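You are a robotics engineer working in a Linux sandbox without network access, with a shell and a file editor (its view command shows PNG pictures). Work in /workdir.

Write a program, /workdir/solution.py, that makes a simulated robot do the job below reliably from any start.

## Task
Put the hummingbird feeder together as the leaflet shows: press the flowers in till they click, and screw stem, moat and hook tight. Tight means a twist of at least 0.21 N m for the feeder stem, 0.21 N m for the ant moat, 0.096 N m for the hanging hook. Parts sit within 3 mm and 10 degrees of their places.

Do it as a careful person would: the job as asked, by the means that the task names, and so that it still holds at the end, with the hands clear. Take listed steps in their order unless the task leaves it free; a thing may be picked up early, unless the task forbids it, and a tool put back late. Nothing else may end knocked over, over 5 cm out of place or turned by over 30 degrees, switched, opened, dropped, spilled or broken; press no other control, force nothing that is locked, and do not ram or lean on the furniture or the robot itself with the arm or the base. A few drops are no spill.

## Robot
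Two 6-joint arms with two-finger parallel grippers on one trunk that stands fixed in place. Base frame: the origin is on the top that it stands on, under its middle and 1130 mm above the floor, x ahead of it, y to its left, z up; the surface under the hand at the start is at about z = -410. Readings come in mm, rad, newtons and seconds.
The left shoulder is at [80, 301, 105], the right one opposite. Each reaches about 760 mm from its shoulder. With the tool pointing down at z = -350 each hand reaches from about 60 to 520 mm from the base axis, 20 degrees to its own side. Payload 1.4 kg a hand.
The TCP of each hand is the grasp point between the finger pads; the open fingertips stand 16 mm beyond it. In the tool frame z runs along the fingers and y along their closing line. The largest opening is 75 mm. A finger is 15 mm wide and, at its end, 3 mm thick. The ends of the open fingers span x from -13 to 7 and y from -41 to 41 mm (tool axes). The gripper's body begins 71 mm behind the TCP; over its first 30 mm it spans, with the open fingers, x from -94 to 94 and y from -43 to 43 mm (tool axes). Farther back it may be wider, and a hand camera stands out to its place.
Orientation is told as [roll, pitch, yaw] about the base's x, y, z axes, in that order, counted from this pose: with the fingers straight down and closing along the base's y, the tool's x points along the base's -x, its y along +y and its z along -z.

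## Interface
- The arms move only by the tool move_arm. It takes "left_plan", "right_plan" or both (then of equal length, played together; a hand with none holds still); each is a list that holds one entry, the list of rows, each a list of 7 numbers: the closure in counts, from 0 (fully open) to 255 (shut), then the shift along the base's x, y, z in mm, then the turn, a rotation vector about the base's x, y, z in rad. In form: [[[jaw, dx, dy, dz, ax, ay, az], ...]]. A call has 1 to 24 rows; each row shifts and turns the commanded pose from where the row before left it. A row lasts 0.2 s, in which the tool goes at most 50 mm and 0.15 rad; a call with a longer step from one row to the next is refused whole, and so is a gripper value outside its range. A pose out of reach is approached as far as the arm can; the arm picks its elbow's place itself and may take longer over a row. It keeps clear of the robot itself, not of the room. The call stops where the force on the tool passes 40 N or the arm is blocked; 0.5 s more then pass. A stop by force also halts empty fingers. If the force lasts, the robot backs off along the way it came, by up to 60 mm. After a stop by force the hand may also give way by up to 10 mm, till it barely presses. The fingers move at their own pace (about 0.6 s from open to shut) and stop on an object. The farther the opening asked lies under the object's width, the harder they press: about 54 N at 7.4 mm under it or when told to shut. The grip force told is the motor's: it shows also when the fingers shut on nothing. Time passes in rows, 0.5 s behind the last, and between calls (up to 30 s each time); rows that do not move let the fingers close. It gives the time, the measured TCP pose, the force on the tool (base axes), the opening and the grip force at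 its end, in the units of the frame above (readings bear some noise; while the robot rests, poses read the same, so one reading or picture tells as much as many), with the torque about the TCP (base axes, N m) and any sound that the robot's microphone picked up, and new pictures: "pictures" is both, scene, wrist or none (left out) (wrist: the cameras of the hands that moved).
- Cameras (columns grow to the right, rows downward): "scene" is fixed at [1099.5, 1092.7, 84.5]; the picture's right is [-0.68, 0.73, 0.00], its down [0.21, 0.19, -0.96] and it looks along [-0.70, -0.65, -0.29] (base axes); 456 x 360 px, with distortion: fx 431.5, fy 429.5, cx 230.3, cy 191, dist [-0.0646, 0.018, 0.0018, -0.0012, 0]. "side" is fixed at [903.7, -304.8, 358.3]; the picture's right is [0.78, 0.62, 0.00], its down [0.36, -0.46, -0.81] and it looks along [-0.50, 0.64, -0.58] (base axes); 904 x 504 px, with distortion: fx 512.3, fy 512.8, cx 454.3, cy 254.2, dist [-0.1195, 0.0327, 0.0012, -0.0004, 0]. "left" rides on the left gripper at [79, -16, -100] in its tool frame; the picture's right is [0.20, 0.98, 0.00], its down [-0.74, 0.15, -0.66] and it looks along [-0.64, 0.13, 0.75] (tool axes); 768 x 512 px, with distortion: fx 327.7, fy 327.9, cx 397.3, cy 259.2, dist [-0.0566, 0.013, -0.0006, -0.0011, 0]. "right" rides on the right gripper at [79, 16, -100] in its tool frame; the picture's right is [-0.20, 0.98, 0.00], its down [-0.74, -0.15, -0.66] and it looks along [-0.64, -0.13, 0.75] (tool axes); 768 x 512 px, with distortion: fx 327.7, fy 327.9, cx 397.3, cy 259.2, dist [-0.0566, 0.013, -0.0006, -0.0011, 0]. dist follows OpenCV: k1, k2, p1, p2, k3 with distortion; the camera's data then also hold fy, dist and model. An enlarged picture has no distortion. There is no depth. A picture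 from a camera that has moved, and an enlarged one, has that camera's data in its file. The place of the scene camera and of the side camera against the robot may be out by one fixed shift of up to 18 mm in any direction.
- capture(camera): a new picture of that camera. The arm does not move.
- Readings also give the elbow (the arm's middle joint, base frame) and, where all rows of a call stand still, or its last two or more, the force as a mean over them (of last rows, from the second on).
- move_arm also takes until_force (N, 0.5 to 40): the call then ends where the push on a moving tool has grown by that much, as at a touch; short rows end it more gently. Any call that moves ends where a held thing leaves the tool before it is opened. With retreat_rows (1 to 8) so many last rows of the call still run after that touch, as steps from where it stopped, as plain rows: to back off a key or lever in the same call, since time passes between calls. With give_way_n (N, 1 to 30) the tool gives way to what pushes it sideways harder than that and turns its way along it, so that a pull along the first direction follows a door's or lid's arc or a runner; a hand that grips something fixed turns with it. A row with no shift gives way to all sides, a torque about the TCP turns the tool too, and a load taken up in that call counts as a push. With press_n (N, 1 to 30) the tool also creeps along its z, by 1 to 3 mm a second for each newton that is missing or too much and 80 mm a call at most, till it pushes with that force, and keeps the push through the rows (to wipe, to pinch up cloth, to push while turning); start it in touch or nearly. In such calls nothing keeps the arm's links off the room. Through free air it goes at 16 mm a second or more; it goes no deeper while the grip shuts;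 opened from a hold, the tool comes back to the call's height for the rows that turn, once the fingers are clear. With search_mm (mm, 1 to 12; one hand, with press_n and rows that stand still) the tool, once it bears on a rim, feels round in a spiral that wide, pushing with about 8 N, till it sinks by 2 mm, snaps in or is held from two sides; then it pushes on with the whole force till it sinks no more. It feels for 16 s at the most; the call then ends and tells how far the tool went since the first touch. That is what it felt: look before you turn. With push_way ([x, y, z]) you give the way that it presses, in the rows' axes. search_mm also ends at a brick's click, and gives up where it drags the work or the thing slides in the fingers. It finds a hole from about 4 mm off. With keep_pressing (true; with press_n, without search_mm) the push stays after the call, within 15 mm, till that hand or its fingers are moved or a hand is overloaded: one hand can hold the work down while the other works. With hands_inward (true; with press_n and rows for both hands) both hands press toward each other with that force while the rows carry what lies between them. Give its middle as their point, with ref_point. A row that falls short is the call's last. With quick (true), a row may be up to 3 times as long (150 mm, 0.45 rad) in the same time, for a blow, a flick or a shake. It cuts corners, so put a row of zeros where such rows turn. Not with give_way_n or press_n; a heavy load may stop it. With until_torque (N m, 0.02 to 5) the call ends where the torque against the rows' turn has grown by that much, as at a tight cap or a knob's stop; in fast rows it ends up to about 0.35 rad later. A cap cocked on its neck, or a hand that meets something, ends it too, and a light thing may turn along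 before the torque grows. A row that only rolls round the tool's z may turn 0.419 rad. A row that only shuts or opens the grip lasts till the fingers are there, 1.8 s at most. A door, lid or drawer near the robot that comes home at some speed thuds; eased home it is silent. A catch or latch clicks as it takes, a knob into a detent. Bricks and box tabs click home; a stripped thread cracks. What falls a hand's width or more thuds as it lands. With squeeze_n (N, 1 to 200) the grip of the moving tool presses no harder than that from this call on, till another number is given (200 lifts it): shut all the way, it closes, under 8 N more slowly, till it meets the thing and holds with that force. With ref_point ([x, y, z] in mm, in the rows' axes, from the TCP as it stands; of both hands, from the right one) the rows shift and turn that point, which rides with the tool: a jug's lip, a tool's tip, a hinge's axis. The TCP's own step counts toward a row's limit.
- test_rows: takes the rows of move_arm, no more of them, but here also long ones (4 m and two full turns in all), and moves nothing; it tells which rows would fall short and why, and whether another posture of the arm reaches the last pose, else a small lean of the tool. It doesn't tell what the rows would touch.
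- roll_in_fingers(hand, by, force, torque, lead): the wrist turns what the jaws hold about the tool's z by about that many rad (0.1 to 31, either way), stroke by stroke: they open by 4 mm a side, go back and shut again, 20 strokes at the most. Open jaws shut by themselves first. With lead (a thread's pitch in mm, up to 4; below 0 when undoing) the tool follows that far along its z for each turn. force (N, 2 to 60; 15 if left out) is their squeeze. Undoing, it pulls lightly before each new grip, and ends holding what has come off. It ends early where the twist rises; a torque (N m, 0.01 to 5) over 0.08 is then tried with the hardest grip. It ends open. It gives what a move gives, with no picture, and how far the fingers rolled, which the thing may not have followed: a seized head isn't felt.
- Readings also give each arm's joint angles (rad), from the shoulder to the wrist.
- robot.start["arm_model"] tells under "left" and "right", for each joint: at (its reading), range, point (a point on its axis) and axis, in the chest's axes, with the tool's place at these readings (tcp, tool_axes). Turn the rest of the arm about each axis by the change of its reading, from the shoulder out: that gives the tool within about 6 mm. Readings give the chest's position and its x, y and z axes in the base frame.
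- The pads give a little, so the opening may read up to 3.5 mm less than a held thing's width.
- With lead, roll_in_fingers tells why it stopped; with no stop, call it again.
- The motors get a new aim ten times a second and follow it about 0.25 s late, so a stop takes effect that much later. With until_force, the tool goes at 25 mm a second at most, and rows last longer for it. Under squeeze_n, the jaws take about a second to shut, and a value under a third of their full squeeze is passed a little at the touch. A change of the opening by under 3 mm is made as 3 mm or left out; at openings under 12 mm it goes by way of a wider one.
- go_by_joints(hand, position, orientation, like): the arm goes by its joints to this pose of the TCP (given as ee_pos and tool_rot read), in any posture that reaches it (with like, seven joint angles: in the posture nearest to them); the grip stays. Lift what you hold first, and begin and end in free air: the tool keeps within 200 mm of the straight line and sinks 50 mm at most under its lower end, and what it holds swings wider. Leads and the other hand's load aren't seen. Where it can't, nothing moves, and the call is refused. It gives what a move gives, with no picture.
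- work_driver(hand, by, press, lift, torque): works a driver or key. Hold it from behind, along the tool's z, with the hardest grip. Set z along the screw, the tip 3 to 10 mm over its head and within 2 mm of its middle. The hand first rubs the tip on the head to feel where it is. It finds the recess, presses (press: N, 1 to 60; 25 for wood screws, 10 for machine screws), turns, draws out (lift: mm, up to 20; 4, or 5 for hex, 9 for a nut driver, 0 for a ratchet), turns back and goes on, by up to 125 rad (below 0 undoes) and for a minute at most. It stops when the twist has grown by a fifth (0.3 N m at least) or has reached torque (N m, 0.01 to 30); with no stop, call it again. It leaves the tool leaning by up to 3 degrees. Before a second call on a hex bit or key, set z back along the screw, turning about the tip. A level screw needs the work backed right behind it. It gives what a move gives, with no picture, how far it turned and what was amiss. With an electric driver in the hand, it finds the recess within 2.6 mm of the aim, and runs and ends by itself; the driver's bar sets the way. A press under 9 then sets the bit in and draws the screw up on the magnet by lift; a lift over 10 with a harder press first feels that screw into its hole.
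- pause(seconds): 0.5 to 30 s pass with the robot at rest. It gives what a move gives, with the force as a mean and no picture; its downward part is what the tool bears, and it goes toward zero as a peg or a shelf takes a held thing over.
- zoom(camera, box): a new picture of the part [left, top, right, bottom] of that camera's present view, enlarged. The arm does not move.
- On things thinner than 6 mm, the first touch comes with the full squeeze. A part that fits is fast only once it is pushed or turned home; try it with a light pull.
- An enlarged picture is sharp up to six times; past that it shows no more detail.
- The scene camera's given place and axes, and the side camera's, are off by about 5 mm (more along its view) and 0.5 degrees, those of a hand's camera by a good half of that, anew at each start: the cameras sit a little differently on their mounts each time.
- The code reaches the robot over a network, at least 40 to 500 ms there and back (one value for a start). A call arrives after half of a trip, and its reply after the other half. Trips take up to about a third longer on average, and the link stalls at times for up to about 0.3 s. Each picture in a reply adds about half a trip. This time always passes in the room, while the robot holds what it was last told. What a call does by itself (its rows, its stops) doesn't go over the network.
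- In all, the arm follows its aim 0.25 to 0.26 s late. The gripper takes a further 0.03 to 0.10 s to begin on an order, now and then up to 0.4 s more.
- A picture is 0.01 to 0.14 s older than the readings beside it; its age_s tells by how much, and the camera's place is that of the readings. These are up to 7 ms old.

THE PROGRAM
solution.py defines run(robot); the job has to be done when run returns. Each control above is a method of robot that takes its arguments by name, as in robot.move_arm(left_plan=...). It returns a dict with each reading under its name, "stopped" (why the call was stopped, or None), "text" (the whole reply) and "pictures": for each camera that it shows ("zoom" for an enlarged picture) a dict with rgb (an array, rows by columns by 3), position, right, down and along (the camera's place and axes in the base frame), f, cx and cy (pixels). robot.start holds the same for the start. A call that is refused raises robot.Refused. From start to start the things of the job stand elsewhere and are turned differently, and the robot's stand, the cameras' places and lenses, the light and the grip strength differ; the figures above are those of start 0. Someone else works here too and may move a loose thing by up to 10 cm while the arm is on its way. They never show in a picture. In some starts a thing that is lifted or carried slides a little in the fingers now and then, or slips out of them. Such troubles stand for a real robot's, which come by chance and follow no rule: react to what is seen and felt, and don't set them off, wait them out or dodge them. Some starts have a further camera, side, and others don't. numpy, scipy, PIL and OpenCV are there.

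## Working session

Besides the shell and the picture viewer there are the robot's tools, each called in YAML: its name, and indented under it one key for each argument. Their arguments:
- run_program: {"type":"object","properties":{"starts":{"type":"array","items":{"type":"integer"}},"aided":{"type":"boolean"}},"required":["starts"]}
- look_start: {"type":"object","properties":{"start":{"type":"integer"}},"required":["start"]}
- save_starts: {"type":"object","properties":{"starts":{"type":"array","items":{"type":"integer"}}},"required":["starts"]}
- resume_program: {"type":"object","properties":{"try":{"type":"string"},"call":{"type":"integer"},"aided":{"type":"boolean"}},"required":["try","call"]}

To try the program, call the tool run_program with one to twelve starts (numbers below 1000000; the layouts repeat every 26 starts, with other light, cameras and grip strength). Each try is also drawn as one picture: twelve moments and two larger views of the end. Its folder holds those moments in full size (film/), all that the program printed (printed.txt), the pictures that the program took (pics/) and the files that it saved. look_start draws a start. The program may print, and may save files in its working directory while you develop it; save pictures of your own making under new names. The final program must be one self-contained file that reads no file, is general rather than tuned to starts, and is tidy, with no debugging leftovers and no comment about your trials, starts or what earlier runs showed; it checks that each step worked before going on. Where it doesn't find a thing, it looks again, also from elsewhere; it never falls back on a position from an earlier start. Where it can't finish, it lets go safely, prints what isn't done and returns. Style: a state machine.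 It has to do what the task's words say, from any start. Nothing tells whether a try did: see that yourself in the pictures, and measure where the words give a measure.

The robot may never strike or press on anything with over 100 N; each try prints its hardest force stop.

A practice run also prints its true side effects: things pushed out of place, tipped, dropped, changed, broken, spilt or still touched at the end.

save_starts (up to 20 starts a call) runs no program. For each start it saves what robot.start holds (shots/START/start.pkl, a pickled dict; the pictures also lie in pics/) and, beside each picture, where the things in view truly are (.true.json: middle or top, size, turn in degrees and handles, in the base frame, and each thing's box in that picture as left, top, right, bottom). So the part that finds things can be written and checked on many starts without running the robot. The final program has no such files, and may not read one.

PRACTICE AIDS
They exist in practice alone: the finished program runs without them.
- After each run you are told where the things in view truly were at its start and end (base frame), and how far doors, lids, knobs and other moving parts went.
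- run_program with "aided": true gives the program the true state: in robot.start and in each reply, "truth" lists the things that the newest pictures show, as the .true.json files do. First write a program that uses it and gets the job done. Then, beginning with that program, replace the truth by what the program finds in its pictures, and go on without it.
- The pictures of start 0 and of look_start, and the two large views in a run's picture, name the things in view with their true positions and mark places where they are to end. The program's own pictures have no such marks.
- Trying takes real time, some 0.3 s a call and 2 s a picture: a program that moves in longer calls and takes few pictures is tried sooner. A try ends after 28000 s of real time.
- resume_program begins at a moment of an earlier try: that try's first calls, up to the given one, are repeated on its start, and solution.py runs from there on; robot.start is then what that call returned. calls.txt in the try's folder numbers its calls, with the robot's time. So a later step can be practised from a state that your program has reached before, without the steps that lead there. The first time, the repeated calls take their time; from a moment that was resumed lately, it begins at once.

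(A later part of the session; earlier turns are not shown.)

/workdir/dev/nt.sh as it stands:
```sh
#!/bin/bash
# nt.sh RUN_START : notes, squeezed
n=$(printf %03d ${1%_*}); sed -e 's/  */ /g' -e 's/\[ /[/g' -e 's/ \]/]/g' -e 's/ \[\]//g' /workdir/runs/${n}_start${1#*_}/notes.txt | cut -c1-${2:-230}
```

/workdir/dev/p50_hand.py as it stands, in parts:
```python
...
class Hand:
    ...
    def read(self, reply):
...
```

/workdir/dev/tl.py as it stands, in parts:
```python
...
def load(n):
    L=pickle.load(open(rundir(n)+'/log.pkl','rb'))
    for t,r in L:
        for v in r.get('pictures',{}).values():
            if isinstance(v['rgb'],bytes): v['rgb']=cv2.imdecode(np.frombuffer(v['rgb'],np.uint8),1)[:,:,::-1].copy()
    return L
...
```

resume_program:
  try: "020_start29"
  call: 912
  aided: true

```text
start 29: the program ran to its end; ended at 2131 s after 87 calls; force stops 0; side effects: feeder hook is still touched; picture: runs/021_start29/film.png
truly, at the start (base frame, mm): nectar dish middle [312.0, 325.0, -379.0], turned 83.0 degrees; perch ring middle [289.0, 49.0, -404.0], turned 119.0 degrees; insect guard middle [494.0, 123.0, -402.0], turned 101.0 degrees; feeder cover middle [291.0, 537.0, -398.0], turned 81.0 degrees; sun shade middle [365.0, 737.0, -393.0], turned 113.0 degrees; flower port middle [477.0, 484.0, -394.0], turned 95.0 degrees; flower port middle [474.0, 520.0, -394.0], turned 95.0 degrees; flower port middle [471.0, 556.0, -394.0], turned 95.0 degrees; flower port middle [438.0, 480.0, -394.0], turned 95.0 degrees; flower port middle [434.0, 516.0, -394.0], turned 95.0 degrees; flower port middle [431.0, 552.0, -394.0], turned 95.0 degrees; feeder stem middle [430.0, 266.0, -361.0], turned 57.0 degrees; ant moat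 middle [512.0, 7.0, -390.0], turned 89.0 degrees; hanging hook middle [454.0, 343.0, -381.0], turned 85.0 degrees
truly, at the end (base frame, mm): nectar dish middle [331.0, 317.0, -379.0], turned 47.0 degrees; perch ring middle [332.0, 317.0, -387.0], turned 170.0 degrees; insect guard middle [331.0, 317.0, -392.0], turned 93.0 degrees; feeder cover middle [331.0, 317.0, -370.0], turned 6.0 degrees; sun shade middle [331.0, 317.0, -288.0], turned 19.0 degrees; flower port middle [315.0, 280.0, -371.0], turned 16.0 degrees; flower port middle [291.0, 312.0, -370.0], turned 136.0 degrees; flower port middle [347.0, 353.0, -370.0], turned 30.0 degrees; flower port middle [371.0, 321.0, -371.0], turned 64.0 degrees; flower port middle [355.0, 284.0, -371.0], turned 23.0 degrees; flower port middle [307.0, 349.0, -370.0], turned 28.0 degrees; feeder stem middle [331.0, 317.0, -310.0], turned 8.0 degrees; ant moat middle [331.0, 317.0, -252.0], turned 48.0 degrees; hanging hook middle [332.0, 316.0, -213.0], turned -55.0 degrees; flower holder middle [435.0, 505.0, -403.0], turned 95.0 degrees; leaflet middle [62.0, 406.0, -277.0], turned 86.0 degrees
Not done: hook (the hook is not where it was).
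```

```bash
cd /workdir; dev/nt.sh 21_29 200 | awk -F'[][]' '$2>=912' | grep -vE 'down|feeder|force on the tool changed' | head -130
```

```text
[912] stroke False 0.02 [2.25 -1.27 -2.67] [1.07 -0.36] T(325 315 z185 y-89 t0) T(325 316 z0 y65 t0) 
[915] == SCREW hook
[923] regrip 3.10 [-0.77 -0.12 0.11] T(324 315 z185 y-89 t0)
[926] stroke False 0.03 [0.28 0.54 -1.49] [-0.29 -0.13] T(324 315 z184 y-154 t0) T(324 315 z0 y64 t0) 
[927] stroke False 0.04 [0.34 -0.47 -1.47] [0.11 -0.18] T(324 315 z184 y139 t0) T(324 315 z0 y64 t0) 
[928] stroke False 0.05 [0.51 -0.91 -1.58] [0.24 -0.41] T(324 315 z184 y91 t0) T(324 315 z0 y64 t0) 
[931] == SCREW hook
[937] regrip 3.00 [-0.88 -0.61 2.24] T(324 315 z184 y91 t0)
[940] stroke False 0.05 [0.52 0.63 -3.47] [-0.04 0.06] T(325 315 z184 y27 t0) T(324 315 z0 y64 t0) 
[941] ! ['stopped in row 8 (left hand): the torque grew by the amount asked; the commanded pose is now the measured one']
[941] stroke True -0.02 [0.86 0.26 -2.39] [-0.3 -0.03] T(325 315 z184 y8 t0) T(324 315 z0 y64 t0) 
[942] == TIGHTEN hook
[944] tighten -0.01 -0.05 2.90 T(325 315 z184 y8 t0) T(325 315 z0 y64 t0) 
[945] tighten 0.09 17.78 2.90 T(325 315 z184 y8 t0) T(325 315 z0 y64 t0) 
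[946] tighten 0.11 22.66 3.00 T(325 315 z184 y7 t0) T(325 315 z0 y64 t0) 
[947] tighten 0.12 27.39 3.00 T(325 315 z184 y6 t0) T(325 315 z0 y64 t0) 
[948] tighten 0.14 27.95 3.00 T(325 315 z184 y5 t0) T(325 315 z0 y64 t0) 
[949] tighten 0.13 30.32 3.00 T(325 315 z184 y4 t0) T(325 315 z0 y64 t0) 
[950] tighten 0.12 29.01 3.00 T(325 315 z184 y2 t0) T(325 315 z0 y64 t0) 
[951] tighten 0.14 27.65 3.00 T(325 315 z184 y1 t0) T(325 315 z0 y64 t0) 
[952] tighten 0.19 31.32 3.00 T(325 315 z184 y0 t0) T(325 315 z0 y63 t0) 
[953] tighten 0.15 28.47 3.00 T(325 315 z184 y-1 t0) T(325 315 z0 y63 t0) 
[954] tighten 0.19 28.95 3.00 T(326 315 z184 y-3 t0) T(325 315 z0 y63 t0) 
[955] tighten 0.10 27.18 3.00 T(326 315 z184 y-4 t0) T(325 315 z0 y63 t0) 
[956] tighten 0.20 32.01 3.00 T(326 315 z184 y-5 t0) T(325 315 z0 y63 t0) 
[957] tighten 0.20 34.96 3.00 T(326 315 z184 y-6 t0) T(325 315 z0 y63 t0) 
[958] tighten 0.23 35.57 3.00 T(326 315 z184 y-7 t0) T(325 315 z0 y63 t0) 
[959] tighten 0.21 37.32 3.00 T(326 315 z184 y-8 t0) T(325 315 z0 y63 t0) 
[960] tighten 0.26 39.71 3.00 T(326 315 z184 y-9 t0) T(325 315 z0 y63 t0) 
[961] tighten 0.26 39.00 3.00 T(326 315 z184 y-10 t0) T(326 315 z0 y62 t0) 
[962] tighten 0.28 44.06 3.00 T(326 315 z184 y-11 t0) T(326 315 z0 y62 t0) 
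[963] tighten 0.30 41.77 3.00 T(326 315 z184 y-13 t0) T(326 315 z0 y62 t0) 
[964] tighten 0.31 41.52 3.00 T(326 315 z184 y-14 t0) T(326 315 z0 y62 t0) 
[965] tighten 0.30 43.34 3.00 T(326 315 z184 y-15 t0) T(326 315 z0 y62 t0) 
[966] tighten 0.30 45.19 3.00 T(326 315 z184 y-16 t0) T(326 315 z0 y61 t0) 
[967] tighten 0.32 47.45 3.00 T(327 315 z184 y-17 t0) T(326 315 z0 y61 t0) 
[968] tighten 0.30 48.14 3.00 T(327 315 z184 y-18 t0) T(326 315 z0 y61 t0) 
[969] tighten 0.34 50.99 3.00 T(327 315 z184 y-19 t0) T(326 316 z0 y61 t0) 
[970] tighten 0.34 49.13 3.00 T(327 315 z184 y-21 t0) T(326 316 z0 y60 t0) 
[971] tighten 0.37 48.73 3.10 T(327 315 z184 y-22 t0) T(326 316 z0 y60 t0) 
[972] tighten 0.36 51.45 3.00 T(327 315 z184 y-23 t0) T(326 316 z0 y60 t0) 
[973] tighten 0.37 48.91 3.10 T(327 315 z184 y-24 t0) T(326 316 z0 y60 t0) 
[974] tighten 0.36 51.97 3.10 T(327 316 z184 y-25 t0) T(326 316 z0 y60 t0) 
[975] tighten 0.39 53.58 3.10 T(327 315 z184 y-26 t0) T(326 316 z0 y59 t0) 
[976] tighten 0.39 50.31 3.10 T(327 316 z184 y-28 t0) T(327 316 z0 y59 t0) 
[977] tighten 0.42 52.67 3.10 T(327 316 z184 y-29 t0) T(327 316 z0 y59 t0) 
[978] tighten 0.44 54.56 3.10 T(327 316 z184 y-30 t0) T(327 316 z0 y58 t0) 
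[979] tighten 0.42 53.63 3.10 T(327 316 z184 y-31 t0) T(327 316 z0 y58 t0) 
[980] tighten 0.43 53.17 3.10 T(327 316 z184 y-32 t0) T(327 316 z0 y58 t0) 
[981] tighten 0.44 56.72 3.10 T(328 316 z184 y-33 t0) T(327 316 z0 y57 t0) 
[982] tighten 0.40 56.63 3.10 T(328 316 z184 y-35 t0) T(327 316 z0 y57 t0) 
[983] tighten 0.44 56.28 3.10 T(328 316 z184 y-36 t0) T(327 316 z0 y57 t0) 
[984] tighten 0.43 60.38 3.10 T(328 316 z184 y-37 t0) T(328 316 z0 y56 t0) 
[985] tighten 0.43 59.37 3.10 T(328 316 z184 y-38 t0) T(328 316 z0 y56 t0) 
[986] tighten 0.46 58.71 3.10 T(328 316 z184 y-39 t0) T(328 316 z0 y55 t0) 
[987] tighten 0.47 58.28 3.10 T(328 316 z184 y-41 t0) T(328 316 z0 y55 t0) 
[988] tighten 0.46 62.80 3.10 T(328 316 z184 y-42 t0) T(328 316 z0 y55 t0) 
[989] tighten 0.45 55.67 3.10 T(329 316 z184 y-43 t0) T(328 316 z0 y54 t0) 
[990] tighten 0.47 60.99 3.10 T(329 316 z184 y-44 t0) T(328 316 z0 y53 t0) 
[991] tighten 0.47 58.00 3.10 T(329 316 z184 y-45 t0) T(329 316 z0 y53 t0) 
[992] tighten 0.45 59.47 3.10 T(329 316 z184 y-46 t0) T(329 316 z0 y52 t0) 
[993] tighten 0.51 57.89 3.10 T(329 316 z184 y-48 t0) T(329 316 z0 y52 t0) 
[994] tighten 0.50 63.73 3.10 T(330 316 z184 y-49 t0) T(329 316 z0 y52 t0) 
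[995] tighten 0.50 61.33 3.10 T(330 316 z184 y-50 t0) T(330 317 z0 y51 t0) 
[996] tighten 0.41 49.82 3.10 T(331 317 z184 y-52 t0) T(331 317 z0 y49 t0) 
[997] tighten 0.49 56.65 3.10 T(331 317 z184 y-53 t0) T(331 317 z0 y49 t0) 
[998] tighten 0.47 60.11 3.10 T(331 317 z184 y-54 t0) T(331 317 z0 y48 t0) 
[999] tighten 0.47 58.34 3.10 T(332 316 z184 y-55 t0) T(331 317 z0 y47 t0) 
```

```bash
cd /workdir/runs; for d in $(ls -d 0*); do n=$(wc -l < $d/calls.txt); np=$(ls $d/pics 2>/dev/null | grep -c png); echo "$d calls=$n pics=$np simT=$(tail -1 $d/calls.txt | awk '{print $2}') first=$(stat -c '%y' $d/solution.py | cut -c9-19) last=$(stat -c '%y' $d/film.png | cut -c9-19)"; done; ls -la --time-style=full-iso 020_start0 020_start29 021_start29 | head -50; ls -la --time-style=full-iso 020_start0/pics | sed -n '1,12p;300,310p'
```

```text
001_start0 calls=8 pics=12 simT=1.9 first=27 21:07:32 last=01 00:00:00
004_start0 calls=82 pics=24 simT=92.5 first=27 21:17:37 last=01 00:00:00
005_start0 calls=60 pics=44 simT=49.7 first=27 21:20:26 last=01 00:00:00
006_start0 calls=198 pics=4 simT=201.9 first=27 21:23:06 last=01 00:00:00
006_start31 calls=198 pics=4 simT=192.9 first=27 21:23:06 last=01 00:00:00
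007_start0 calls=69 pics=65 simT=138.8 first=27 21:31:56 last=01 00:00:00
007_start29 calls=69 pics=65 simT=148.4 first=27 21:31:57 last=01 00:00:00
007_start58 calls=69 pics=65 simT=135.0 first=27 21:31:55 last=01 00:00:00
007_start87 calls=69 pics=65 simT=147.0 first=27 21:31:53 last=01 00:00:00
008_start0 calls=87 pics=23 simT=127.7 first=27 21:52:27 last=01 00:00:00
008_start29 calls=87 pics=23 simT=138.1 first=27 21:52:27 last=01 00:00:00
009_start0 calls=116 pics=23 simT=170.6 first=27 21:55:06 last=01 00:00:00
009_start29 calls=116 pics=23 simT=183.2 first=27 21:55:06 last=01 00:00:00
010_start0 calls=70 pics=31 simT=131.4 first=27 22:09:53 last=01 00:00:00
011_start0 calls=42 pics=24 simT=68.6 first=27 22:13:53 last=01 00:00:00
012_start0 calls=42 pics=24 simT=68.5 first=27 22:15:57 last=01 00:00:00
013_start0 calls=189 pics=63 simT=297.8 first=27 22:17:35 last=01 00:00:00
014_start0 calls=255 pics=4 simT=316.9 first=27 22:24:37 last=01 00:00:00
014_start57 calls=255 pics=4 simT=287.6 first=27 22:24:37 last=01 00:00:00
015_start0 calls=297 pics=85 simT=578.0 first=27 22:33:01 last=01 00:00:00
016_start0 calls=258 pics=4 simT=475.1 first=27 22:59:54 last=01 00:00:00
016_start83 calls=258 pics=4 simT=550.2 first=27 22:59:53 last=01 00:00:00
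017_start0 calls=156 pics=57 simT=336.5 first=27 23:09:40 last=01 00:00:00
018_start0 calls=378 pics=85 simT=886.4 first=27 23:22:22 last=01 00:00:00
019_start0 calls=255 pics=0 simT=595.3 first=28 00:09:54 last=01 00:00:00
020_start0 calls=1333 pics=189 simT=2304.4 first=28 00:51:51 last=01 00:00:00
020_start29 calls=941 pics=180 simT=1998.1 first=28 00:51:50 last=01 00:00:00
021_start29 calls=999 pics=4 simT=2130.7 first=28 02:32:04 last=01 00:00:00
020_start0:
total 111504
drwxr-xr-x  4 agent agent      4096 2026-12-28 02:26:23.002885328 +0000 .
drwxr-xr-x 30 agent agent      4096 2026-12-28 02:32:04.518899732 +0000 ..
-rw-r--r--  1 agent agent 112544635 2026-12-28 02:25:40.026883515 +0000 calls.pkl
-rw-r--r--  1 agent agent     28612 1970-01-01 00:00:00.000000000 +0000 calls.txt
drwxr-xr-x  2 agent agent      4096 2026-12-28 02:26:22.910885324 +0000 film
-rw-r--r--  1 agent agent   1404383 1970-01-01 00:00:00.000000000 +0000 film.png
-rw-r--r--  1 agent agent     86783 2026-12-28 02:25:40.034894580 +0000 notes.txt
drwxr-xr-x  2 agent agent     16384 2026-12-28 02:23:36.450538866 +0000 pics
-rw-r--r--  1 agent agent        43 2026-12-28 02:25:39.854883508 +0000 printed.txt
-rw-r--r--  1 agent agent     76365 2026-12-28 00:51:51.177406100 +0000 solution.py

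020_start29:
total 94800
drwxr-xr-x  4 agent agent     4096 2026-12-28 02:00:57.234820973 +0000 .
drwxr-xr-x 30 agent agent     4096 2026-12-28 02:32:04.518899732 +0000 ..
-rw-r--r--  1 agent agent 95450989 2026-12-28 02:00:13.306819120 +0000 calls.pkl
-rw-r--r--  1 agent agent    19726 1970-01-01 00:00:00.000000000 +0000 calls.txt
drwxr-xr-x  2 agent agent     4096 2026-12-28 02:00:57.054820966 +0000 film
-rw-r--r--  1 agent agent  1430235 1970-01-01 00:00:00.000000000 +0000 film.png
-rw-r--r--  1 agent agent    59309 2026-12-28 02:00:13.314636935 +0000 notes.txt
drwxr-xr-x  2 agent agent    12288 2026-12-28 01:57:46.314719383 +0000 pics
-rw-r--r--  1 agent agent       43 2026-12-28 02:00:13.102819112 +0000 printed.txt
-rw-r--r--  1 agent agent    76365 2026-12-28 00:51:50.862078625 +0000 solution.py

021_start29:
total 97092
drwxr-xr-x  4 agent agent     4096 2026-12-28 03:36:42.943063318 +0000 .
drwxr-xr-x 30 agent agent     4096 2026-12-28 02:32:04.518899732 +0000 ..
-rw-r--r--  1 agent agent 97789089 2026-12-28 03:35:20.851059855 +0000 calls.pkl
-rw-r--r--  1 agent agent    20992 1970-01-01 00:00:00.000000000 +0000 calls.txt
drwxr-xr-x  2 agent agent     4096 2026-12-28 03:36:42.907063316 +0000 film
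-rw-r--r--  1 agent agent  1435647 1970-01-01 00:00:00.000000000 +0000 film.png
-rw-r--r--  1 agent agent    65222 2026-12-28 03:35:20.859511167 +0000 notes.txt
drwxr-xr-x  2 agent agent     4096 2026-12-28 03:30:18.775498739 +0000 pics
-rw-r--r--  1 agent agent       47 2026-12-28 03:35:20.717965525 +0000 printed.txt
-rw-r--r--  1 agent agent    77206 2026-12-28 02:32:04.527794740 +0000 solution.py
total 103020
drwxr-xr-x 2 agent agent  16384 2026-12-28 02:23:36.450538866 +0000 .
drwxr-xr-x 4 agent agent   4096 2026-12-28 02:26:23.002885328 +0000 ..
-rw-r--r-- 1 agent agent    275 1970-01-01 00:00:00.000000000 +0000 000_left.json
-rw-r--r-- 1 agent agent 563668 1970-01-01 00:00:00.000000000 +0000 000_left.png
-rw-r--r-- 1 agent agent    274 1970-01-01 00:00:00.000000000 +0000 000_right.json
-rw-r--r-- 1 agent agent 527882 1970-01-01 00:00:00.000000000 +0000 000_right.png
-rw-r--r-- 1 agent agent    274 1970-01-01 00:00:00.000000000 +0000 000_scene.json
-rw-r--r-- 1 agent agent 288571 1970-01-01 00:00:00.000000000 +0000 000_scene.png
-rw-r--r-- 1 agent agent    274 1970-01-01 00:00:00.000000000 +0000 000_side.json
-rw-r--r-- 1 agent agent 677357 1970-01-01 00:00:00.000000000 +0000 000_side.png
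-rw-r--r-- 1 agent agent    271 1970-01-01 00:00:00.000000000 +0000 004_left.json
-rw-r--r-- 1 agent agent    274 1970-01-01 00:00:00.000000000 +0000 614_left.json
-rw-r--r-- 1 agent agent 546146 1970-01-01 00:00:00.000000000 +0000 614_left.png
-rw-r--r-- 1 agent agent    196 1970-01-01 00:00:00.000000000 +0000 615_zoom.json
-rw-r--r-- 1 agent agent 509800 1970-01-01 00:00:00.000000000 +0000 615_zoom.png
-rw-r--r-- 1 agent agent    275 1970-01-01 00:00:00.000000000 +0000 622_left.json
-rw-r--r-- 1 agent agent 546443 1970-01-01 00:00:00.000000000 +0000 622_left.png
-rw-r--r-- 1 agent agent    197 1970-01-01 00:00:00.000000000 +0000 623_zoom.json
-rw-r--r-- 1 agent agent 508294 1970-01-01 00:00:00.000000000 +0000 623_zoom.png
-rw-r--r-- 1 agent agent    275 1970-01-01 00:00:00.000000000 +0000 635_left.json
-rw-r--r-- 1 agent agent 579711 1970-01-01 00:00:00.000000000 +0000 635_left.png
-rw-r--r-- 1 agent agent    198 1970-01-01 00:00:00.000000000 +0000 636_zoom.json
```

```bash
cd /workdir/runs; for d in $(ls -d 0*); do n=$(wc -l < $d/calls.txt); np=$(ls $d/pics 2>/dev/null | grep -c png); a=$(stat -c '%Y' $d/solution.py); b=$(stat -c '%Y' $d/printed.txt); c=$(stat -c '%Y' $d/film);  echo "$d calls=$n pics=$np simT=$(tail -1 $d/calls.txt | awk '{print $2}') real=$((b-a)) film=$((c-a))"; done; nproc; free -m; cat /sys/fs/cgroup/memory.max /sys/fs/cgroup/cpu.max 2>/dev/null
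```

```text
001_start0 calls=8 pics=12 simT=1.9 real=1 film=9
004_start0 calls=82 pics=24 simT=92.5 real=80 film=87
005_start0 calls=60 pics=44 simT=49.7 real=56 film=63
006_start0 calls=198 pics=4 simT=201.9 real=3 film=143
006_start31 calls=198 pics=4 simT=192.9 real=2 film=135
007_start0 calls=69 pics=65 simT=138.8 real=2 film=138
007_start29 calls=69 pics=65 simT=148.4 real=2 film=145
007_start58 calls=69 pics=65 simT=135.0 real=2 film=136
007_start87 calls=69 pics=65 simT=147.0 real=3 film=144
008_start0 calls=87 pics=23 simT=127.7 real=103 film=110
008_start29 calls=87 pics=23 simT=138.1 real=110 film=116
009_start0 calls=116 pics=23 simT=170.6 real=1 film=139
009_start29 calls=116 pics=23 simT=183.2 real=0 film=148
010_start0 calls=70 pics=31 simT=131.4 real=121 film=132
011_start0 calls=42 pics=24 simT=68.6 real=63 film=68
012_start0 calls=42 pics=24 simT=68.5 real=65 film=71
013_start0 calls=189 pics=63 simT=297.8 real=0 film=336
014_start0 calls=255 pics=4 simT=316.9 real=0 film=200
014_start57 calls=255 pics=4 simT=287.6 real=0 film=183
015_start0 calls=297 pics=85 simT=578.0 real=0 film=595
016_start0 calls=258 pics=4 simT=475.1 real=0 film=342
016_start83 calls=258 pics=4 simT=550.2 real=1 film=381
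017_start0 calls=156 pics=57 simT=336.5 real=383 film=422
018_start0 calls=378 pics=85 simT=886.4 real=1889 film=1910
019_start0 calls=255 pics=0 simT=595.3 real=928 film=983
020_start0 calls=1333 pics=189 simT=2304.4 real=5628 film=5671
020_start29 calls=941 pics=180 simT=1998.1 real=4103 film=4147
021_start29 calls=999 pics=4 simT=2130.7 real=3796 film=3878
2
               total        used        free      shared  buff/cache   available
Mem:            3984         365        3637          13         206        3618
Swap:              0           0           0
```

```bash
cd /workdir; python - <<'E'
import pickle,numpy as np,re,collections
st,calls=pickle.load(open('/workdir/runs/020_start29/calls.pkl','rb'))
T=[0]+[c[2].get('t',np.nan) for c in calls]
notes=open('/workdir/runs/020_start29/notes.txt').read().split('\n')
marks=[(int(m.group(1)),m.group(2),m.group(3)) for m in (re.match(r'\[(\d+)\] == (\w+) (\w+)',n) for n in notes) if m]
tot=collections.defaultdict(lambda:np.zeros(5))
for (a,s,k),(b,_,_) in zip(marks,marks[1:]+[(len(calls),0,0)]):
    rows=sum(len(c[1]['left_plan'][0]) for c in calls[a:b] if 'left_plan' in c[1])
    pics=sum(c[0] in('capture','zoom') for c in calls[a:b])
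    tot[s]+=[T[b]-T[a],b-a,rows,pics,1]
for s,v in tot.items(): print(s,'time %.0f calls %d rows %d pics %d n %d'%tuple(v))
# time between calls beyond rows
ex=collections.defaultdict(list)
for i,c in enumerate(calls):
    rows=len(c[1]['left_plan'][0]) if 'left_plan' in c[1] else 0
    prev=calls[i-1][0] if i else ''
    ex[(prev,c[0],tuple(k for k in c[1] if k.startswith('until')))].append((T[i+1]-T[i]-0.2*rows,rows))
for k,v in ex.items(): v=np.array(v);print(k,len(v),'extra sum %.0f median %.2f rows %.0f'%(v[:,0].sum(),np.median(v[:,0]),v[:,1].sum()))
E
```

```text
SURVEY time nan calls 45 rows 236 pics 22 n 1
CHOOSE time nan calls 0 rows 0 pics 0 n 15
APPROACH time nan calls 91 rows 608 pics 31 n 14
GRASP time nan calls 70 rows 305 pics 13 n 13
CARRY time nan calls 52 rows 438 pics 19 n 19
INSERT time nan calls 143 rows 666 pics 28 n 13
RELEASE time 59 calls 39 rows 117 pics 0 n 13
CHECK time nan calls 12 rows 0 pics 12 n 12
RECOVER time nan calls 40 rows 140 pics 0 n 13
PRESS time 55 calls 40 rows 113 pics 0 n 6
SCREW time 933 calls 341 rows 2890 pics 46 n 30
TIGHTEN time 60 calls 49 rows 104 pics 0 n 2
SEEK time nan calls 16 rows 109 pics 5 n 1
GIVE_UP time 2 calls 2 rows 3 pics 0 n 1
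('', 'move_arm', ()) 1 extra sum 2 median 2.30 rows 0
('move_arm', 'move_arm', ()) 536 extra sum 459 median 0.80 rows 2920
('move_arm', 'capture', ()) 133 extra sum nan median nan rows 0
('capture', 'move_arm', ()) 96 extra sum nan median nan rows 949
('move_arm', 'zoom', ()) 6 extra sum nan median nan rows 0
('zoom', 'move_arm', ()) 43 extra sum nan median nan rows 356
('capture', 'zoom', ()) 37 extra sum nan median nan rows 0
('move_arm', 'move_arm', ('until_force',)) 23 extra sum 26 median 1.10 rows 46
('move_arm', 'move_arm', ('until_torque',)) 66 extra sum 111 median 0.80 rows 1458
```

```bash
cd /workdir; cat > dev/prof.py <<'E'
import sys,pickle,numpy as np,re,collections,os
n,s=sys.argv[1].split('_');d='/workdir/runs/%03d_start%s/'%(int(n),s)
L=[l.split() for l in open(d+'calls.txt')]
L=[l for l in L if l and l[0].isdigit()]
T=[0]+[float(l[1]) for l in L]
notes=open(d+'notes.txt').read().split('\n')
marks=[(int(m.group(1)),m.group(2),m.group(3)) for m in (re.match(r'\[(\d+)\] == (\w+) (\w+)',n) for n in notes) if m]
tot=collections.defaultdict(lambda:np.zeros(4))
for (a,s,k),(b,_,_) in zip(marks,marks[1:]+[(len(L),0,0)]):
    tot[s+(' '+k if s=='SCREW' else '')]+=[T[b]-T[a],b-a,sum(l[3] in('capture','zoom') for l in L[a:b]),1]
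for s,v in tot.items(): print(s,'time %.0f calls %d pics %d n %d'%tuple(v))
print(T[-1])
E
python dev/prof.py 20_29; sed -n '46,80p;445,465p' runs/020_start29/calls.txt | tr '\n' ';'; cat dev/replay.py dev/rp.py
```

```text
SURVEY time 77 calls 45 pics 22 n 1
CHOOSE time 0 calls 0 pics 0 n 15
APPROACH time 222 calls 91 pics 31 n 14
GRASP time 118 calls 70 pics 13 n 13
CARRY time 124 calls 52 pics 19 n 19
INSERT time 248 calls 143 pics 28 n 13
RELEASE time 59 calls 39 pics 0 n 13
CHECK time 3 calls 12 pics 12 n 12
RECOVER time 63 calls 40 pics 0 n 13
PRESS time 55 calls 40 pics 0 n 6
SCREW stem time 231 calls 88 pics 12 n 6
TIGHTEN time 60 calls 49 pics 0 n 2
SCREW moat time 255 calls 90 pics 12 n 6
SEEK time 33 calls 16 pics 5 n 1
SCREW hook time 446 calls 163 pics 22 n 18
GIVE_UP time 2 calls 2 pics 0 n 1
1998.1
46 79.2 s capture;47 104.8 s move_arm;48 110.4 s move_arm;49 112.8 s move_arm;50 115.4 s move_arm;51 115.7 s capture;52 119.4 s move_arm;53 119.6 s capture;54 123.2 s move_arm;55 125.8 s move_arm;56 126.1 s capture;57 129.7 s move_arm;58 130.0 s capture;59 132.8 s move_arm;60 135.4 s move_arm;61 137.0 s move_arm;62 138.2 s move_arm;63 140.2 s move_arm;64 140.4 s capture;65 145.3 s move_arm;66 147.9 s move_arm;67 148.2 s capture;68 151.6 s move_arm;69 151.9 s capture;70 154.8 s move_arm;71 157.3 s move_arm;72 159.9 s move_arm;73 161.5 s move_arm;74 162.9 s move_arm;75 164.5 s move_arm;76 166.1 s move_arm;77 167.6 s move_arm;78 169.2 s move_arm;79 170.4 s move_arm;80 171.8 s move_arm;445 839.3 s move_arm;446 845.0 s move_arm;447 848.0 s move_arm;448 850.5 s move_arm;449 850.8 s capture;450 851.6 s zoom;451 853.1 s move_arm;452 854.8 s move_arm;453 855.9 s move_arm;454 861.5 s move_arm;455 867.1 s move_arm;456 872.0 s move_arm;457 873.1 s move_arm;458 874.3 s move_arm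;459 875.5 s move_arm;460 881.1 s move_arm;461 884.1 s move_arm;462 886.7 s move_arm;463 887.0 s capture;464 887.7 s zoom;465 889.3 s move_arm;"""python replay.py RUN : runs ../solution.py against the recorded replies"""
from tl import *
import sys
def fat(r):
    r=dict(r)
    if r.get('pictures'): r['pictures']={k:dict(v,rgb=cv2.imdecode(np.frombuffer(v['rgb'],np.uint8),1)[:,:,::-1].copy()) for k,v in r['pictures'].items()}
    return r
class End(BaseException): pass
class Rep:
    replay=1
    class Refused(Exception): pass
    def __init__(s,n,stop=None):
        st,s.calls=pickle.load(open(rundir(n)+'/calls.pkl','rb'));s.start=fat(st);s.i=0;s.stop=stop
    def __getattr__(s,name):
        def call(**k):
            if s.i>=len(s.calls) or s.i==s.stop: raise End('end')
            n,kk,r=s.calls[s.i];s.i+=1
            if n!=name or kk.get('pictures')!=k.get('pictures'): raise End(f'diverged at {s.i}: {n} vs {name}')
            return fat(r)
        return call
if __name__=='__main__':
    G={};exec(open(sys.argv[2] if len(sys.argv)>2 else '/workdir/solution.py').read(),G);G['ECHO']=True
    try: G['run'](Rep(sys.argv[1]))
    except End as e: print(e)
from replay import *
def program(echo=True):
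    G={};exec(''.join(open(f).read() for f in sorted(glob.glob('/workdir/dev/p[0-9][0-9]_*.py'))+['/workdir/dev/d00_dev.py']),G);G['ECHO']=echo;return G
globals().update({k:v for k,v in program().items() if not k.startswith('__')})
def truth_parts(T):
    P=[]
    for t in T:
        k=t['name'].split()[-1];k='flower' if k=='port' else k
        if k in SHAPES and k!='holder': P.append(Part(k,Pose([*t['centre'][:2],t['foot_top_z'][0]],turn([0,0,np.radians(t['yaw'])]))))
    return P
def draw(view,rgb,parts,others=(),sc=1,reach=4):
    im=cv2.resize(rgb,None,fx=sc,fy=sc,interpolation=cv2.INTER_CUBIC)
    for p in parts:
        e=Edges(view,[p],[q for q in [*parts,*others] if q is not p],1.5)
        if len(e.points)<2: continue
        e.search(reach);m=e.misfit(e.points)
        for uv,f,d in zip(view.project(e.points),e.found,m):
            cv2.circle(im,tuple(((uv+0.5)*sc*16-8).astype(int)),14,(0,255,0) if f and abs(d)<1.5 else (0,0,255),-1,cv2.LINE_AA,4)
    return im
def recorded(run):
    """hand (calibrated), parts, and for each call (1-based): (tool pose, view or None, rgb, truth, reply)"""
    import os
    r=Rep(run);park_right_arm(r);H=Hand(r);f=rundir(run)+'/cal.pkl'
    if os.path.exists(f):
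        e,H.table_colour,P=pickle.load(open(f,'rb'));H.build=Build(H.chain,H.build.read_mount,e);parts=[Part(k,Pose(p)) for k,p in P]
    else:
        views,parts=survey(H)[:2];pickle.dump((H.build.errors,H.table_colour,[(p.kind,p.pose.p) for p in parts]),open(f,'wb'))
    H.joints=np.array(r.start['left_joint angles'])[REAL_JOINTS];C={};T=None
    for i,(n,k,rep) in enumerate(r.calls):
        if 'left_joint angles' in rep and n!='zoom' and n!='capture': H.read(rep)
        T=rep.get('truth') or T
        C[i+1]=(H.pose,H.opening,rep,T)
    def get(i):
        tool,op,rep,T=C[i];pic=list(fat(rep)['pictures'].values())[0];return H.view(pic,tool,op),pic['rgb'],tool
    return H,{p.kind:p for p in parts},C,get
def outline(view,rgb,parts,others=(),sc=1,box=None):
    """all visible contours"""
    im=cv2.resize(rgb,None,fx=sc,fy=sc,interpolation=cv2.INTER_CUBIC);eye=view.pose.p
    for p in parts:
        pts=p.contours(eye,3/view.scale(p.middle)/sc*2)[0];t=first_hit([*parts,*others],eye,unit(pts-eye))[0];pts=pts[t>np.linalg.norm(pts-eye,axis=1)-0.8]
        for uv in view.project(pts): cv2.circle(im,tuple(((uv+0.5)*sc*16-8).astype(int)),10,(0,255,255),-1,cv2.LINE_AA,4)
    return im if box is None else im[box[1]*sc:box[3]*sc,box[0]*sc:box[2]*sc]
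```

```bash
cd /workdir; dev/nt.sh 20_0 170 | awk -F'[][]' '$2>=115 && $2<=205' | grep -v down; echo; dev/nt.sh 20_29 170 | awk -F'[][]' '$2<=400' | grep -E 'SETBACK|feeder|CARRY|INSERT|held|survey|bench' | head -120
```

```text
[115] look 25 [-0.32 -0.29 0.05] 26.40 yaw 0.00 tilt -0.00 T(308 529 z0 y86 t0)
[115] == GRASP cover
[117] at grasp [1.55 1.53 -0.93] T(308 529 z0 y86 t0)
[118] closed 26.20 T(309 529 z0 y86 t0)
[120] held 3 0.96 [0.19 0.29 -0.21] [0.2 -0.08] T(305 524 z42 y86 t1)
[120] == CARRY cover
[123] held 3 0.95 [0.03 0.02 -0.15] [0.13 -0.02] T(342 364 z81 y56 t1)
[123] feeder 0 False 0.03 [0.03 0.01 0.] 0.00 T(343 366 z0 y89 t0)
[123] feeder 20 False 0.00 [-3. 3. 0.] 0.00 T(343 366 z0 y89 t0)
[123] feeder 115.00 False 0.07 [2.48 54.61 -0.01] -0.00 T(343 366 z0 y89 t0)
[123] SETBACK the feeder is not where it was
[123] == RECOVER cover
[125] == CARRY cover
[127] held 3 0.95 [0.01 -0.02 -0.05] [0.04 -0.] T(342 365 z82 y57 t1)
[127] feeder 0 False 0.06 [-0. 0.01 0.] -0.00 T(343 366 z0 y89 t0)
[127] feeder 20 False 0.98 [4.85 1.89 0.] -0.00 T(343 366 z0 y89 t0)
[127] == INSERT cover
[129] held 3 0.92 [-0.01 0.01 0.04] [-0.14 -0.01] T(348 367 z52 y56 t0)
[129] feeder 0 False 1.00 [-0.59 0.31 -0.01] -0.00 T(343 366 z0 y89 t0)
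[133] lower (0, 0) 41.50 [0.66 0.59 43.79] T(348 369 z43 y57 t0) 
[134] lower (0, 0) 38 [0.68 0.62 43.67] T(348 369 z43 y57 t1) 
[137] held 3 0.97 [-0.02 -0. -0.05] [-0.04 -0.] T(347 369 z53 y57 t0)
[137] feeder 0 False 0.00 [0. 0. 0.] 0.00 T(344 367 z0 y89 t0)
[137] feeder 20 False 0.06 [17.62 -17.05 -0.01] -0.00 T(344 367 z0 y89 t0)
[137] feeder 115.00 False 0.07 [23.23 -14.3 0.] 0.00 T(344 367 z0 y89 t0)
[137] == CARRY cover
[139] held 3 0.90 [0.03 -0.04 0.06] [0.07 0.1] T(347 369 z82 y57 t1)
[139] feeder 0 False 0.00 [0. 0. 0.] 0.00 T(344 367 z0 y89 t0)
[139] feeder 20 False 0.13 [0.14 5.29 -0.] 0.00 T(344 367 z0 y89 t0)
[139] feeder 115.00 False 0.44 [13.08 -17.94 0.04] 0.00 T(344 367 z0 y89 t0)
[139] SETBACK the feeder is not where it was
[139] == RECOVER cover
[141] == CARRY cover
[143] held 3 0.93 [-0.03 0.03 0.01] [-0.07 -0.01] T(347 367 z82 y57 t0)
[143] feeder 0 False 0.00 [0. 0. 0.] 0.00 T(344 367 z0 y89 t0)
[143] feeder 20 False 1.00 [1.78 0.19 -0.01] 0.00 T(344 367 z0 y89 t0)
[143] == INSERT cover
[145] held 3 0.93 [-0.01 -0.02 -0.02] [-0. -0.08] T(350 368 z52 y57 t0)
[145] feeder 0 False 0.97 [-0.39 0.01 -0.01] 0.00 T(344 367 z0 y89 t0)
[150] lower (0, 0) 41.50 [-0.56 -0.19 41.89] T(348 368 z41 y57 t1) 
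[151] lower (0, 0) 38 [-0.75 -0.46 38.12] T(348 368 z37 y57 t1) 
[152] lower (0, 0) 34 [-0.6 -0.49 33.82] T(348 368 z33 y57 t1) 
[153] lower (0, 0) 30 [-0.46 -0.39 30.1] T(348 368 z29 y57 t1) 
[154] lower (0, 0) 26 [-0.28 -0.27 29.67] T(349 368 z29 y57 t1) 
[154] == RELEASE cover
[157] == CHECK cover
[158] feeder 0 False 0.83 [-0.01 -1.73 1.04] 0.13 T(348 368 z0 y89 t0)
[158] check 0.94 [-0.24 -0.09 0.69] [-0.1 0.11] T(348 368 z28 y57 t0) T(348 368 z0 y89 t0)
[158] == CHOOSE None
[158] == APPROACH flower
[162] look 80 [-1.38 -2.01 -0.02] 25.64 yaw 5.24 tilt 15.00 T(427 582 z5 y97 t0)
[164] look 25 [-0.65 -0.57 -0.05] 27.73 yaw 6.26 tilt 15.00 T(427 582 z5 y97 t0)
[164] == GRASP flower
[166] at grasp [-0.6 0.18 -0.22] T(427 582 z5 y97 t0)
[167] closed 23.00 T(427 582 z5 y97 t0)
[169] held 3 0.84 [0.49 -0.18 -0.58] [-0.1 -0.] T(425 580 z46 y97 t0)
[169] held 12 0.86 [0.99 0.44 -1.17] [0.11 -0.28] T(425 580 z46 y97 t0)
[169] == CARRY flower
[172] held 3 0.89 [0.51 0.32 -0.48] [0.29 -0.17] T(393 365 z84 y65 t1)
[172] feeder 0 False 0.93 [-1.21 0.63 0.37] 0.01 T(348 368 z0 y89 t0)
[172] == INSERT flower
[174] held 3 0.92 [0.49 0.14 -0.38] [0.09 -0.11] T(388 364 z48 y65 t1)
[174] feeder 0 False 0.72 [0.02 0.42 -0.2] 0.23 T(348 368 z0 y89 t0)
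[175] feeder 0 True 1.00 [-1.13 -0.58 1.25] 0.06 T(348 368 z0 y89 t0)
[177] lower (0, 0) 35.50 [-0.14 -0.34 36.37] T(386 365 z39 y65 t0) 
[178] lower (0, 0) 32 [0.07 -0.28 36.24] T(386 365 z39 y65 t1) 
[181] held 3 0.92 [0.29 0.09 -0.23] [-0.06 -0.14] T(386 365 z49 y65 t1)
[181] feeder 0 False 0.75 [1.61 0.45 -0.82] 0.09 T(348 368 z0 y89 t0)
[182] feeder 0 True 1.00 [-1.28 -0.61 1.22] 0.03 T(348 368 z0 y89 t0)
[187] lower (0, 0) 35.50 [-0.69 0.14 35.98] T(385 366 z39 y65 t1) 
[188] lower (0, 0) 32 [-0.8 0.12 35.71] T(385 366 z39 y65 t1) 
[191] held 3 0.91 [0.18 0.03 -0.09] [-0.03 -0.16] T(385 365 z50 y65 t1)
[191] feeder 0 False 0.71 [1.66 0.46 -1.19] -0.03 T(348 368 z0 y89 t0)
[192] feeder 0 True 1.00 [-1.29 -0.53 1.17] 0.03 T(348 368 z0 y89 t0)
[194] lower (1.3, 0) 35.50 [1.24 0.05 35.52] T(387 366 z38 y65 t1) 
[195] lower (1.3, 0) 32 [1.66 0.16 32.19] T(388 366 z35 y65 t1) 
[196] lower (1.3, 0) 28 [1.93 0.82 27.56] T(388 366 z30 y65 t1) 
[197] lower (1.3, 0) 24 [1.86 0.6 26.99] T(388 366 z30 y65 t1) 
[197] == PRESS flower
[199] press 10 [0.85 -0.19 26.57] T(388 366 z30 y65 t1) 
[200] press 15 [-0.09 -0.52 26.03] T(388 366 z30 y65 t1) 
[201] ! ['heard: snap']
[201] press 20 [-1.03 -0.48 24.9] T(388 366 z29 y65 t1) heard: snap
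[202] == RELEASE flower
[205] == CHECK flower

[46] survey [1, 2, 3, 5, 3, 5, 4, 3, 4, 4, 6, 4, 6, 5, 2] 12 1.35
[46] survey [1, 2, 4, 5, 3, 5, 4, 3, 4, 4, 5, 4, 6, 5, 2] 12 0.93
[46] bench [('dish', 'T(312 325 z0 y83 t0)'), ('ring', 'T(289 49 z0 y119 t0)'), ('guard', 'T(494 123 z0 y101 t0)'), ('cover', 'T(291 537 z0 y81 t0)'), ('shade', 'T(365 73
[64] held 3 0.95 [1.49 -2.92 0.05] [-0.46 0.2] T(233 79 z44 y121 t1)
[64] == CARRY ring
[67] held 3 0.93 [0.27 0.22 -0.66] [0.08 0.02] T(309 324 z84 y-173 t1)
[67] feeder 0 False 0.91 [0.85 0.94 -0.27] -0.00 T(312 325 z0 y83 t0)
[67] == INSERT ring
[69] held 3 0.92 [0.03 0.01 -0.13] [0.02 -0.01] T(310 325 z44 y-173 t1)
[69] feeder 0 False 0.94 [-0.02 -0.33 -0.18] -0.00 T(312 325 z0 y83 t0)
[82] feeder 0 False 0.87 [0.07 -0.64 -0.02] -0.00 T(312 325 z0 y83 t0)
[93] held 3 0.85 [-0.25 0.25 1.2] [-0.18 0.43] T(492 124 z41 y101 t0)
[93] held 12 0.99 [-0.77 0.54 2.01] [-0.25 1.49] T(492 124 z41 y101 t0)
[93] == CARRY guard
[96] held 3 0.96 [-0.48 -0.18 -0.26] [0.22 -0.81] T(312 324 z82 y129 t1)
[96] feeder 0 False 0.80 [-0.79 0.22 -0.4] 0.00 T(312 325 z0 y83 t0)
[96] == INSERT guard
[98] held 3 0.93 [0.3 0.09 -0.18] [-0.03 -0.15] T(313 324 z58 y129 t1)
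[98] feeder 0 False 0.88 [-0.87 -0.01 -0.33] -0.00 T(312 325 z0 y83 t0)
[116] feeder 0 False 0.77 [-1.89 -0.88 0.6] 0.00 T(312 325 z0 y83 t0)
[127] held 3 0.98 [-0.22 -0.12 -0.24] [-0.12 0.03] T(288 533 z42 y81 t1)
[127] == CARRY cover
[130] held 3 0.89 [-0.08 0.01 -0.02] [-0. -0.02] T(308 323 z82 y41 t1)
[130] feeder 0 False 0.00 [0. 0. 0.] 0.00 T(312 325 z0 y83 t0)
[130] feeder 20 False 0.00 [3. -3. 0.] -0.00 T(312 325 z0 y83 t0)
[130] feeder 115.00 False 0.02 [11.47 48.18 0.] 0.00 T(312 325 z0 y83 t0)
[130] SETBACK the feeder is not where it was
[132] == CARRY cover
[134] held 3 0.93 [0.04 0.01 -0.01] [-0.03 0.] T(309 323 z82 y41 t0)
[134] feeder 0 False 0.00 [0. 0. 0.] 0.00 T(312 325 z0 y83 t0)
[134] feeder 20 False 0.00 [6. 3. 0.] 0.00 T(312 325 z0 y83 t0)
[134] feeder 115.00 False 0.05 [15.05 50.43 -0.03] 0.00 T(312 325 z0 y83 t0)
[134] SETBACK the feeder is not where it was
[136] == CARRY cover
[138] held 3 0.90 [-0.08 -0.05 0.06] [0.07 -0.05] T(307 323 z82 y41 t1)
[138] feeder 0 False 0.00 [0. 0. 0.] 0.00 T(312 325 z0 y83 t0)
[138] feeder 20 False 0.30 [5.99 -5.54 -0.] -0.00 T(312 325 z0 y83 t0)
[138] feeder 115.00 False 0.08 [11.1 50.64 0.01] 0.00 T(312 325 z0 y83 t0)
[138] SETBACK the feeder is not where it was
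[140] == CARRY cover
[142] held 3 0.89 [0.02 0.03 -0.04] [-0.03 0.04] T(308 323 z83 y41 t1)
[142] feeder 0 False 0.00 [0. 0. 0.] 0.00 T(312 325 z0 y83 t0)
[142] feeder 20 False 0.18 [7.2 -7.79 0.04] -0.00 T(312 325 z0 y83 t0)
[142] feeder 115.00 False 0.02 [14.96 47.98 0.] -0.00 T(312 325 z0 y83 t0)
[142] SETBACK the feeder is not where it was
[144] == CARRY cover
[146] held 3 0.88 [-0.01 0. 0.] [-0.02 -0.01] T(308 323 z83 y41 t1)
[146] feeder 0 False 0.00 [0. 0. 0.] 0.00 T(312 325 z0 y83 t0)
[146] feeder 20 False 0.13 [6.03 -6.36 -0.] -0.00 T(312 325 z0 y83 t0)
[146] feeder 115.00 False 0.02 [15.86 47.69 -0.] 0.00 T(312 325 z0 y83 t0)
[146] SETBACK the feeder is not where it was
[148] == CARRY cover
[150] held 3 0.87 [-0.02 -0.02 0.04] [0.03 -0.01] T(308 323 z82 y41 t1)
[150] feeder 0 False 0.00 [0. 0. 0.] 0.00 T(312 325 z0 y83 t0)
[150] feeder 20 False 0.00 [6. 0. 0.] 0.00 T(312 325 z0 y83 t0)
[150] feeder 115.00 False 0.03 [15.01 48.74 0.01] 0.00 T(312 325 z0 y83 t0)
[150] SETBACK the feeder is not where it was
[152] == CARRY cover
[154] held 3 0.89 [0.06 0.02 -0.05] [-0.03 0.] T(309 323 z82 y41 t1)
[154] feeder 0 False 0.00 [0. 0. 0.] 0.00 T(312 325 z0 y83 t0)
[154] feeder 20 False 0.62 [3.01 0.47 0.] -0.00 T(312 325 z0 y83 t0)
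[154] == INSERT cover
[156] held 3 0.94 [-0.03 0.01 0.03] [-0.04 -0.07] T(311 324 z53 y41 t0)
[156] feeder 0 False 0.82 [-0.14 0.01 0.06] -0.00 T(312 325 z0 y83 t0)
[166] feeder 0 False 0.87 [1.15 -0.82 0.83] 0.43 T(312 325 z0 y83 t0)
[177] held 3 0.75 [0.98 0.47 -1.07] [-0.31 -0.75] T(430 513 z47 y95 t1)
[177] held 12 0.79 [2.74 1.97 -2.72] [0.08 -2.68] T(430 513 z47 y95 t1)
[177] == CARRY flower
[180] held 3 0.87 [0.25 0.33 -0.38] [0.23 -0.1] T(350 310 z83 y56 t1)
[180] feeder 0 False 0.86 [-1.33 0.31 0.22] -0.07 T(312 325 z0 y83 t0)
[180] == INSERT flower
[182] held 3 0.82 [0.24 0.17 -0.19] [0.28 -0.04] T(350 311 z47 y56 t1)
[182] held 12 0.80 [1.03 0.47 -0.76] [1.01 -0.6] T(350 311 z47 y56 t1)
[182] feeder 0 False 0.67 [0.2 0.17 0.21] 0.11 T(312 325 z0 y83 t0)
[183] feeder 0 True 0.53 [0.22 -0.4 0.18] 0.00 T(312 325 z0 y83 t0)
[201] feeder 0 False 0.83 [-0.16 -0.19 0.14] -0.54 T(312 325 z0 y83 t0)
[212] held 3 0.62 [0.45 -0.66 -0.42] [-0.13 0.43] T(432 476 z47 y96 t0)
[212] held 12 0.57 [-0.15 -1.24 -0.13] [-1.59 1.37] T(432 476 z47 y96 t0)
[212] == CARRY flower
[215] held 3 0.88 [0.53 0.16 -0.29] [-0.17 -0.28] T(342 349 z85 y99 t1)
[215] feeder 0 False 0.83 [-0.97 0.48 -0.26] 0.05 T(312 325 z0 y83 t0)
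[215] == INSERT flower
[217] held 3 0.82 [0.43 0.17 -0.28] [-0.01 -0.11] T(341 351 z49 y99 t0)
[217] held 12 0.84 [1.67 0.51 -1.04] [-0.01 -0.97] T(341 351 z49 y99 t0)
[217] feeder 0 False 0.74 [-0.32 -0.28 -0.18] -0.09 T(312 325 z0 y83 t0)
[218] feeder 0 True 0.92 [-0.2 0.42 0.12] 0.06 T(312 325 z0 y83 t0)
[234] feeder 0 False 0.73 [-2.17 -1.57 0.1] 0.47 T(311 325 z0 y83 t0)
[245] held 3 0.89 [0.76 0.3 -0.91] [0.16 -0.08] T(464 550 z45 y95 t0)
[245] == CARRY flower
[248] held 3 0.83 [0.42 0.14 -0.39] [0.03 -0.27] T(302 361 z83 y67 t1)
[248] held 12 0.83 [1.39 0.48 -1.03] [0.31 -1.44] T(302 361 z83 y67 t1)
[248] feeder 0 False 0.73 [2.7 1.02 -0.3] 0.04 T(311 325 z0 y83 t0)
[248] == INSERT flower
[250] held 3 0.80 [0.13 0.11 -0.07] [-0.07 -0.17] T(305 364 z47 y67 t1)
[250] held 12 0.77 [0.98 0.56 -0.69] [0.39 -0.85] T(305 364 z47 y67 t1)
[250] feeder 0 False 0.66 [-0.92 -0.05 0.06] -0.00 T(311 325 z0 y83 t0)
[251] feeder 0 True 0.89 [-0.5 0.11 -0.26] 0.04 T(311 325 z0 y83 t0)
[269] feeder 0 False 0.72 [-1.65 -1.31 0.28] 0.15 T(311 325 z0 y83 t0)
[280] held 3 0.89 [0.54 0.99 -1.16] [-0.15 -0.11] T(418 542 z46 y97 t1)
[280] == CARRY flower
[283] held 3 0.80 [0.62 0.36 -0.57] [0.02 0.02] T(272 336 z83 y64 t0)
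[283] held 12 0.75 [2.18 0.68 -1.74] [-0.32 -0.55] T(272 336 z83 y64 t0)
[283] feeder 0 False 0.66 [-0.29 0.39 -0.17] -0.33 T(311 325 z0 y83 t0)
[283] == INSERT flower
[285] held 3 0.88 [0.37 0.03 -0.04] [-0.08 -0.27] T(272 336 z47 y64 t0)
[285] feeder 0 False 0.65 [0.4 0.18 -0.6] 0.89 T(311 325 z0 y83 t0)
[286] feeder 0 True 0.77 [0.04 1.03 0.27] -0.00 T(311 325 z0 y83 t0)
[303] feeder 0 False 0.65 [-2.21 -1.82 0.25] -0.77 T(309 324 z0 y83 t0)
[314] held 3 0.86 [0.59 -0.87 -0.64] [-0.36 0.06] T(460 511 z47 y100 t0)
[314] == CARRY flower
[317] held 3 0.64 [0.47 0.53 -0.49] [-0.34 -0.09] T(279 294 z83 y170 t1)
[317] held 12 0.63 [2.03 2.55 -1.62] [-0.18 -0.66] T(279 294 z83 y170 t1)
[317] feeder 0 False 0.69 [0.16 3.34 -0.03] -0.20 T(309 324 z0 y83 t0)
[317] == INSERT flower
[319] held 3 0.79 [0.35 0.15 -0.01] [0.13 -0.43] T(280 298 z46 y170 t1)
[319] held 12 0.81 [1.31 1.24 -0.52] [1.23 -1.75] T(280 298 z46 y170 t1)
[319] feeder 0 False 0.61 [0.08 -0.18 0.01] -0.16 T(309 324 z0 y83 t0)
[320] feeder 0 True 0.79 [0.36 0.77 -0.5] 0.04 T(309 324 z0 y83 t0)
[325] held 3 0.83 [0.15 0.14 -0.06] [0.13 -0.34] T(281 299 z46 y171 t0)
[325] held 12 0.80 [0.73 0.81 -0.34] [0.99 -1.26] T(281 299 z46 y171 t0)
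```

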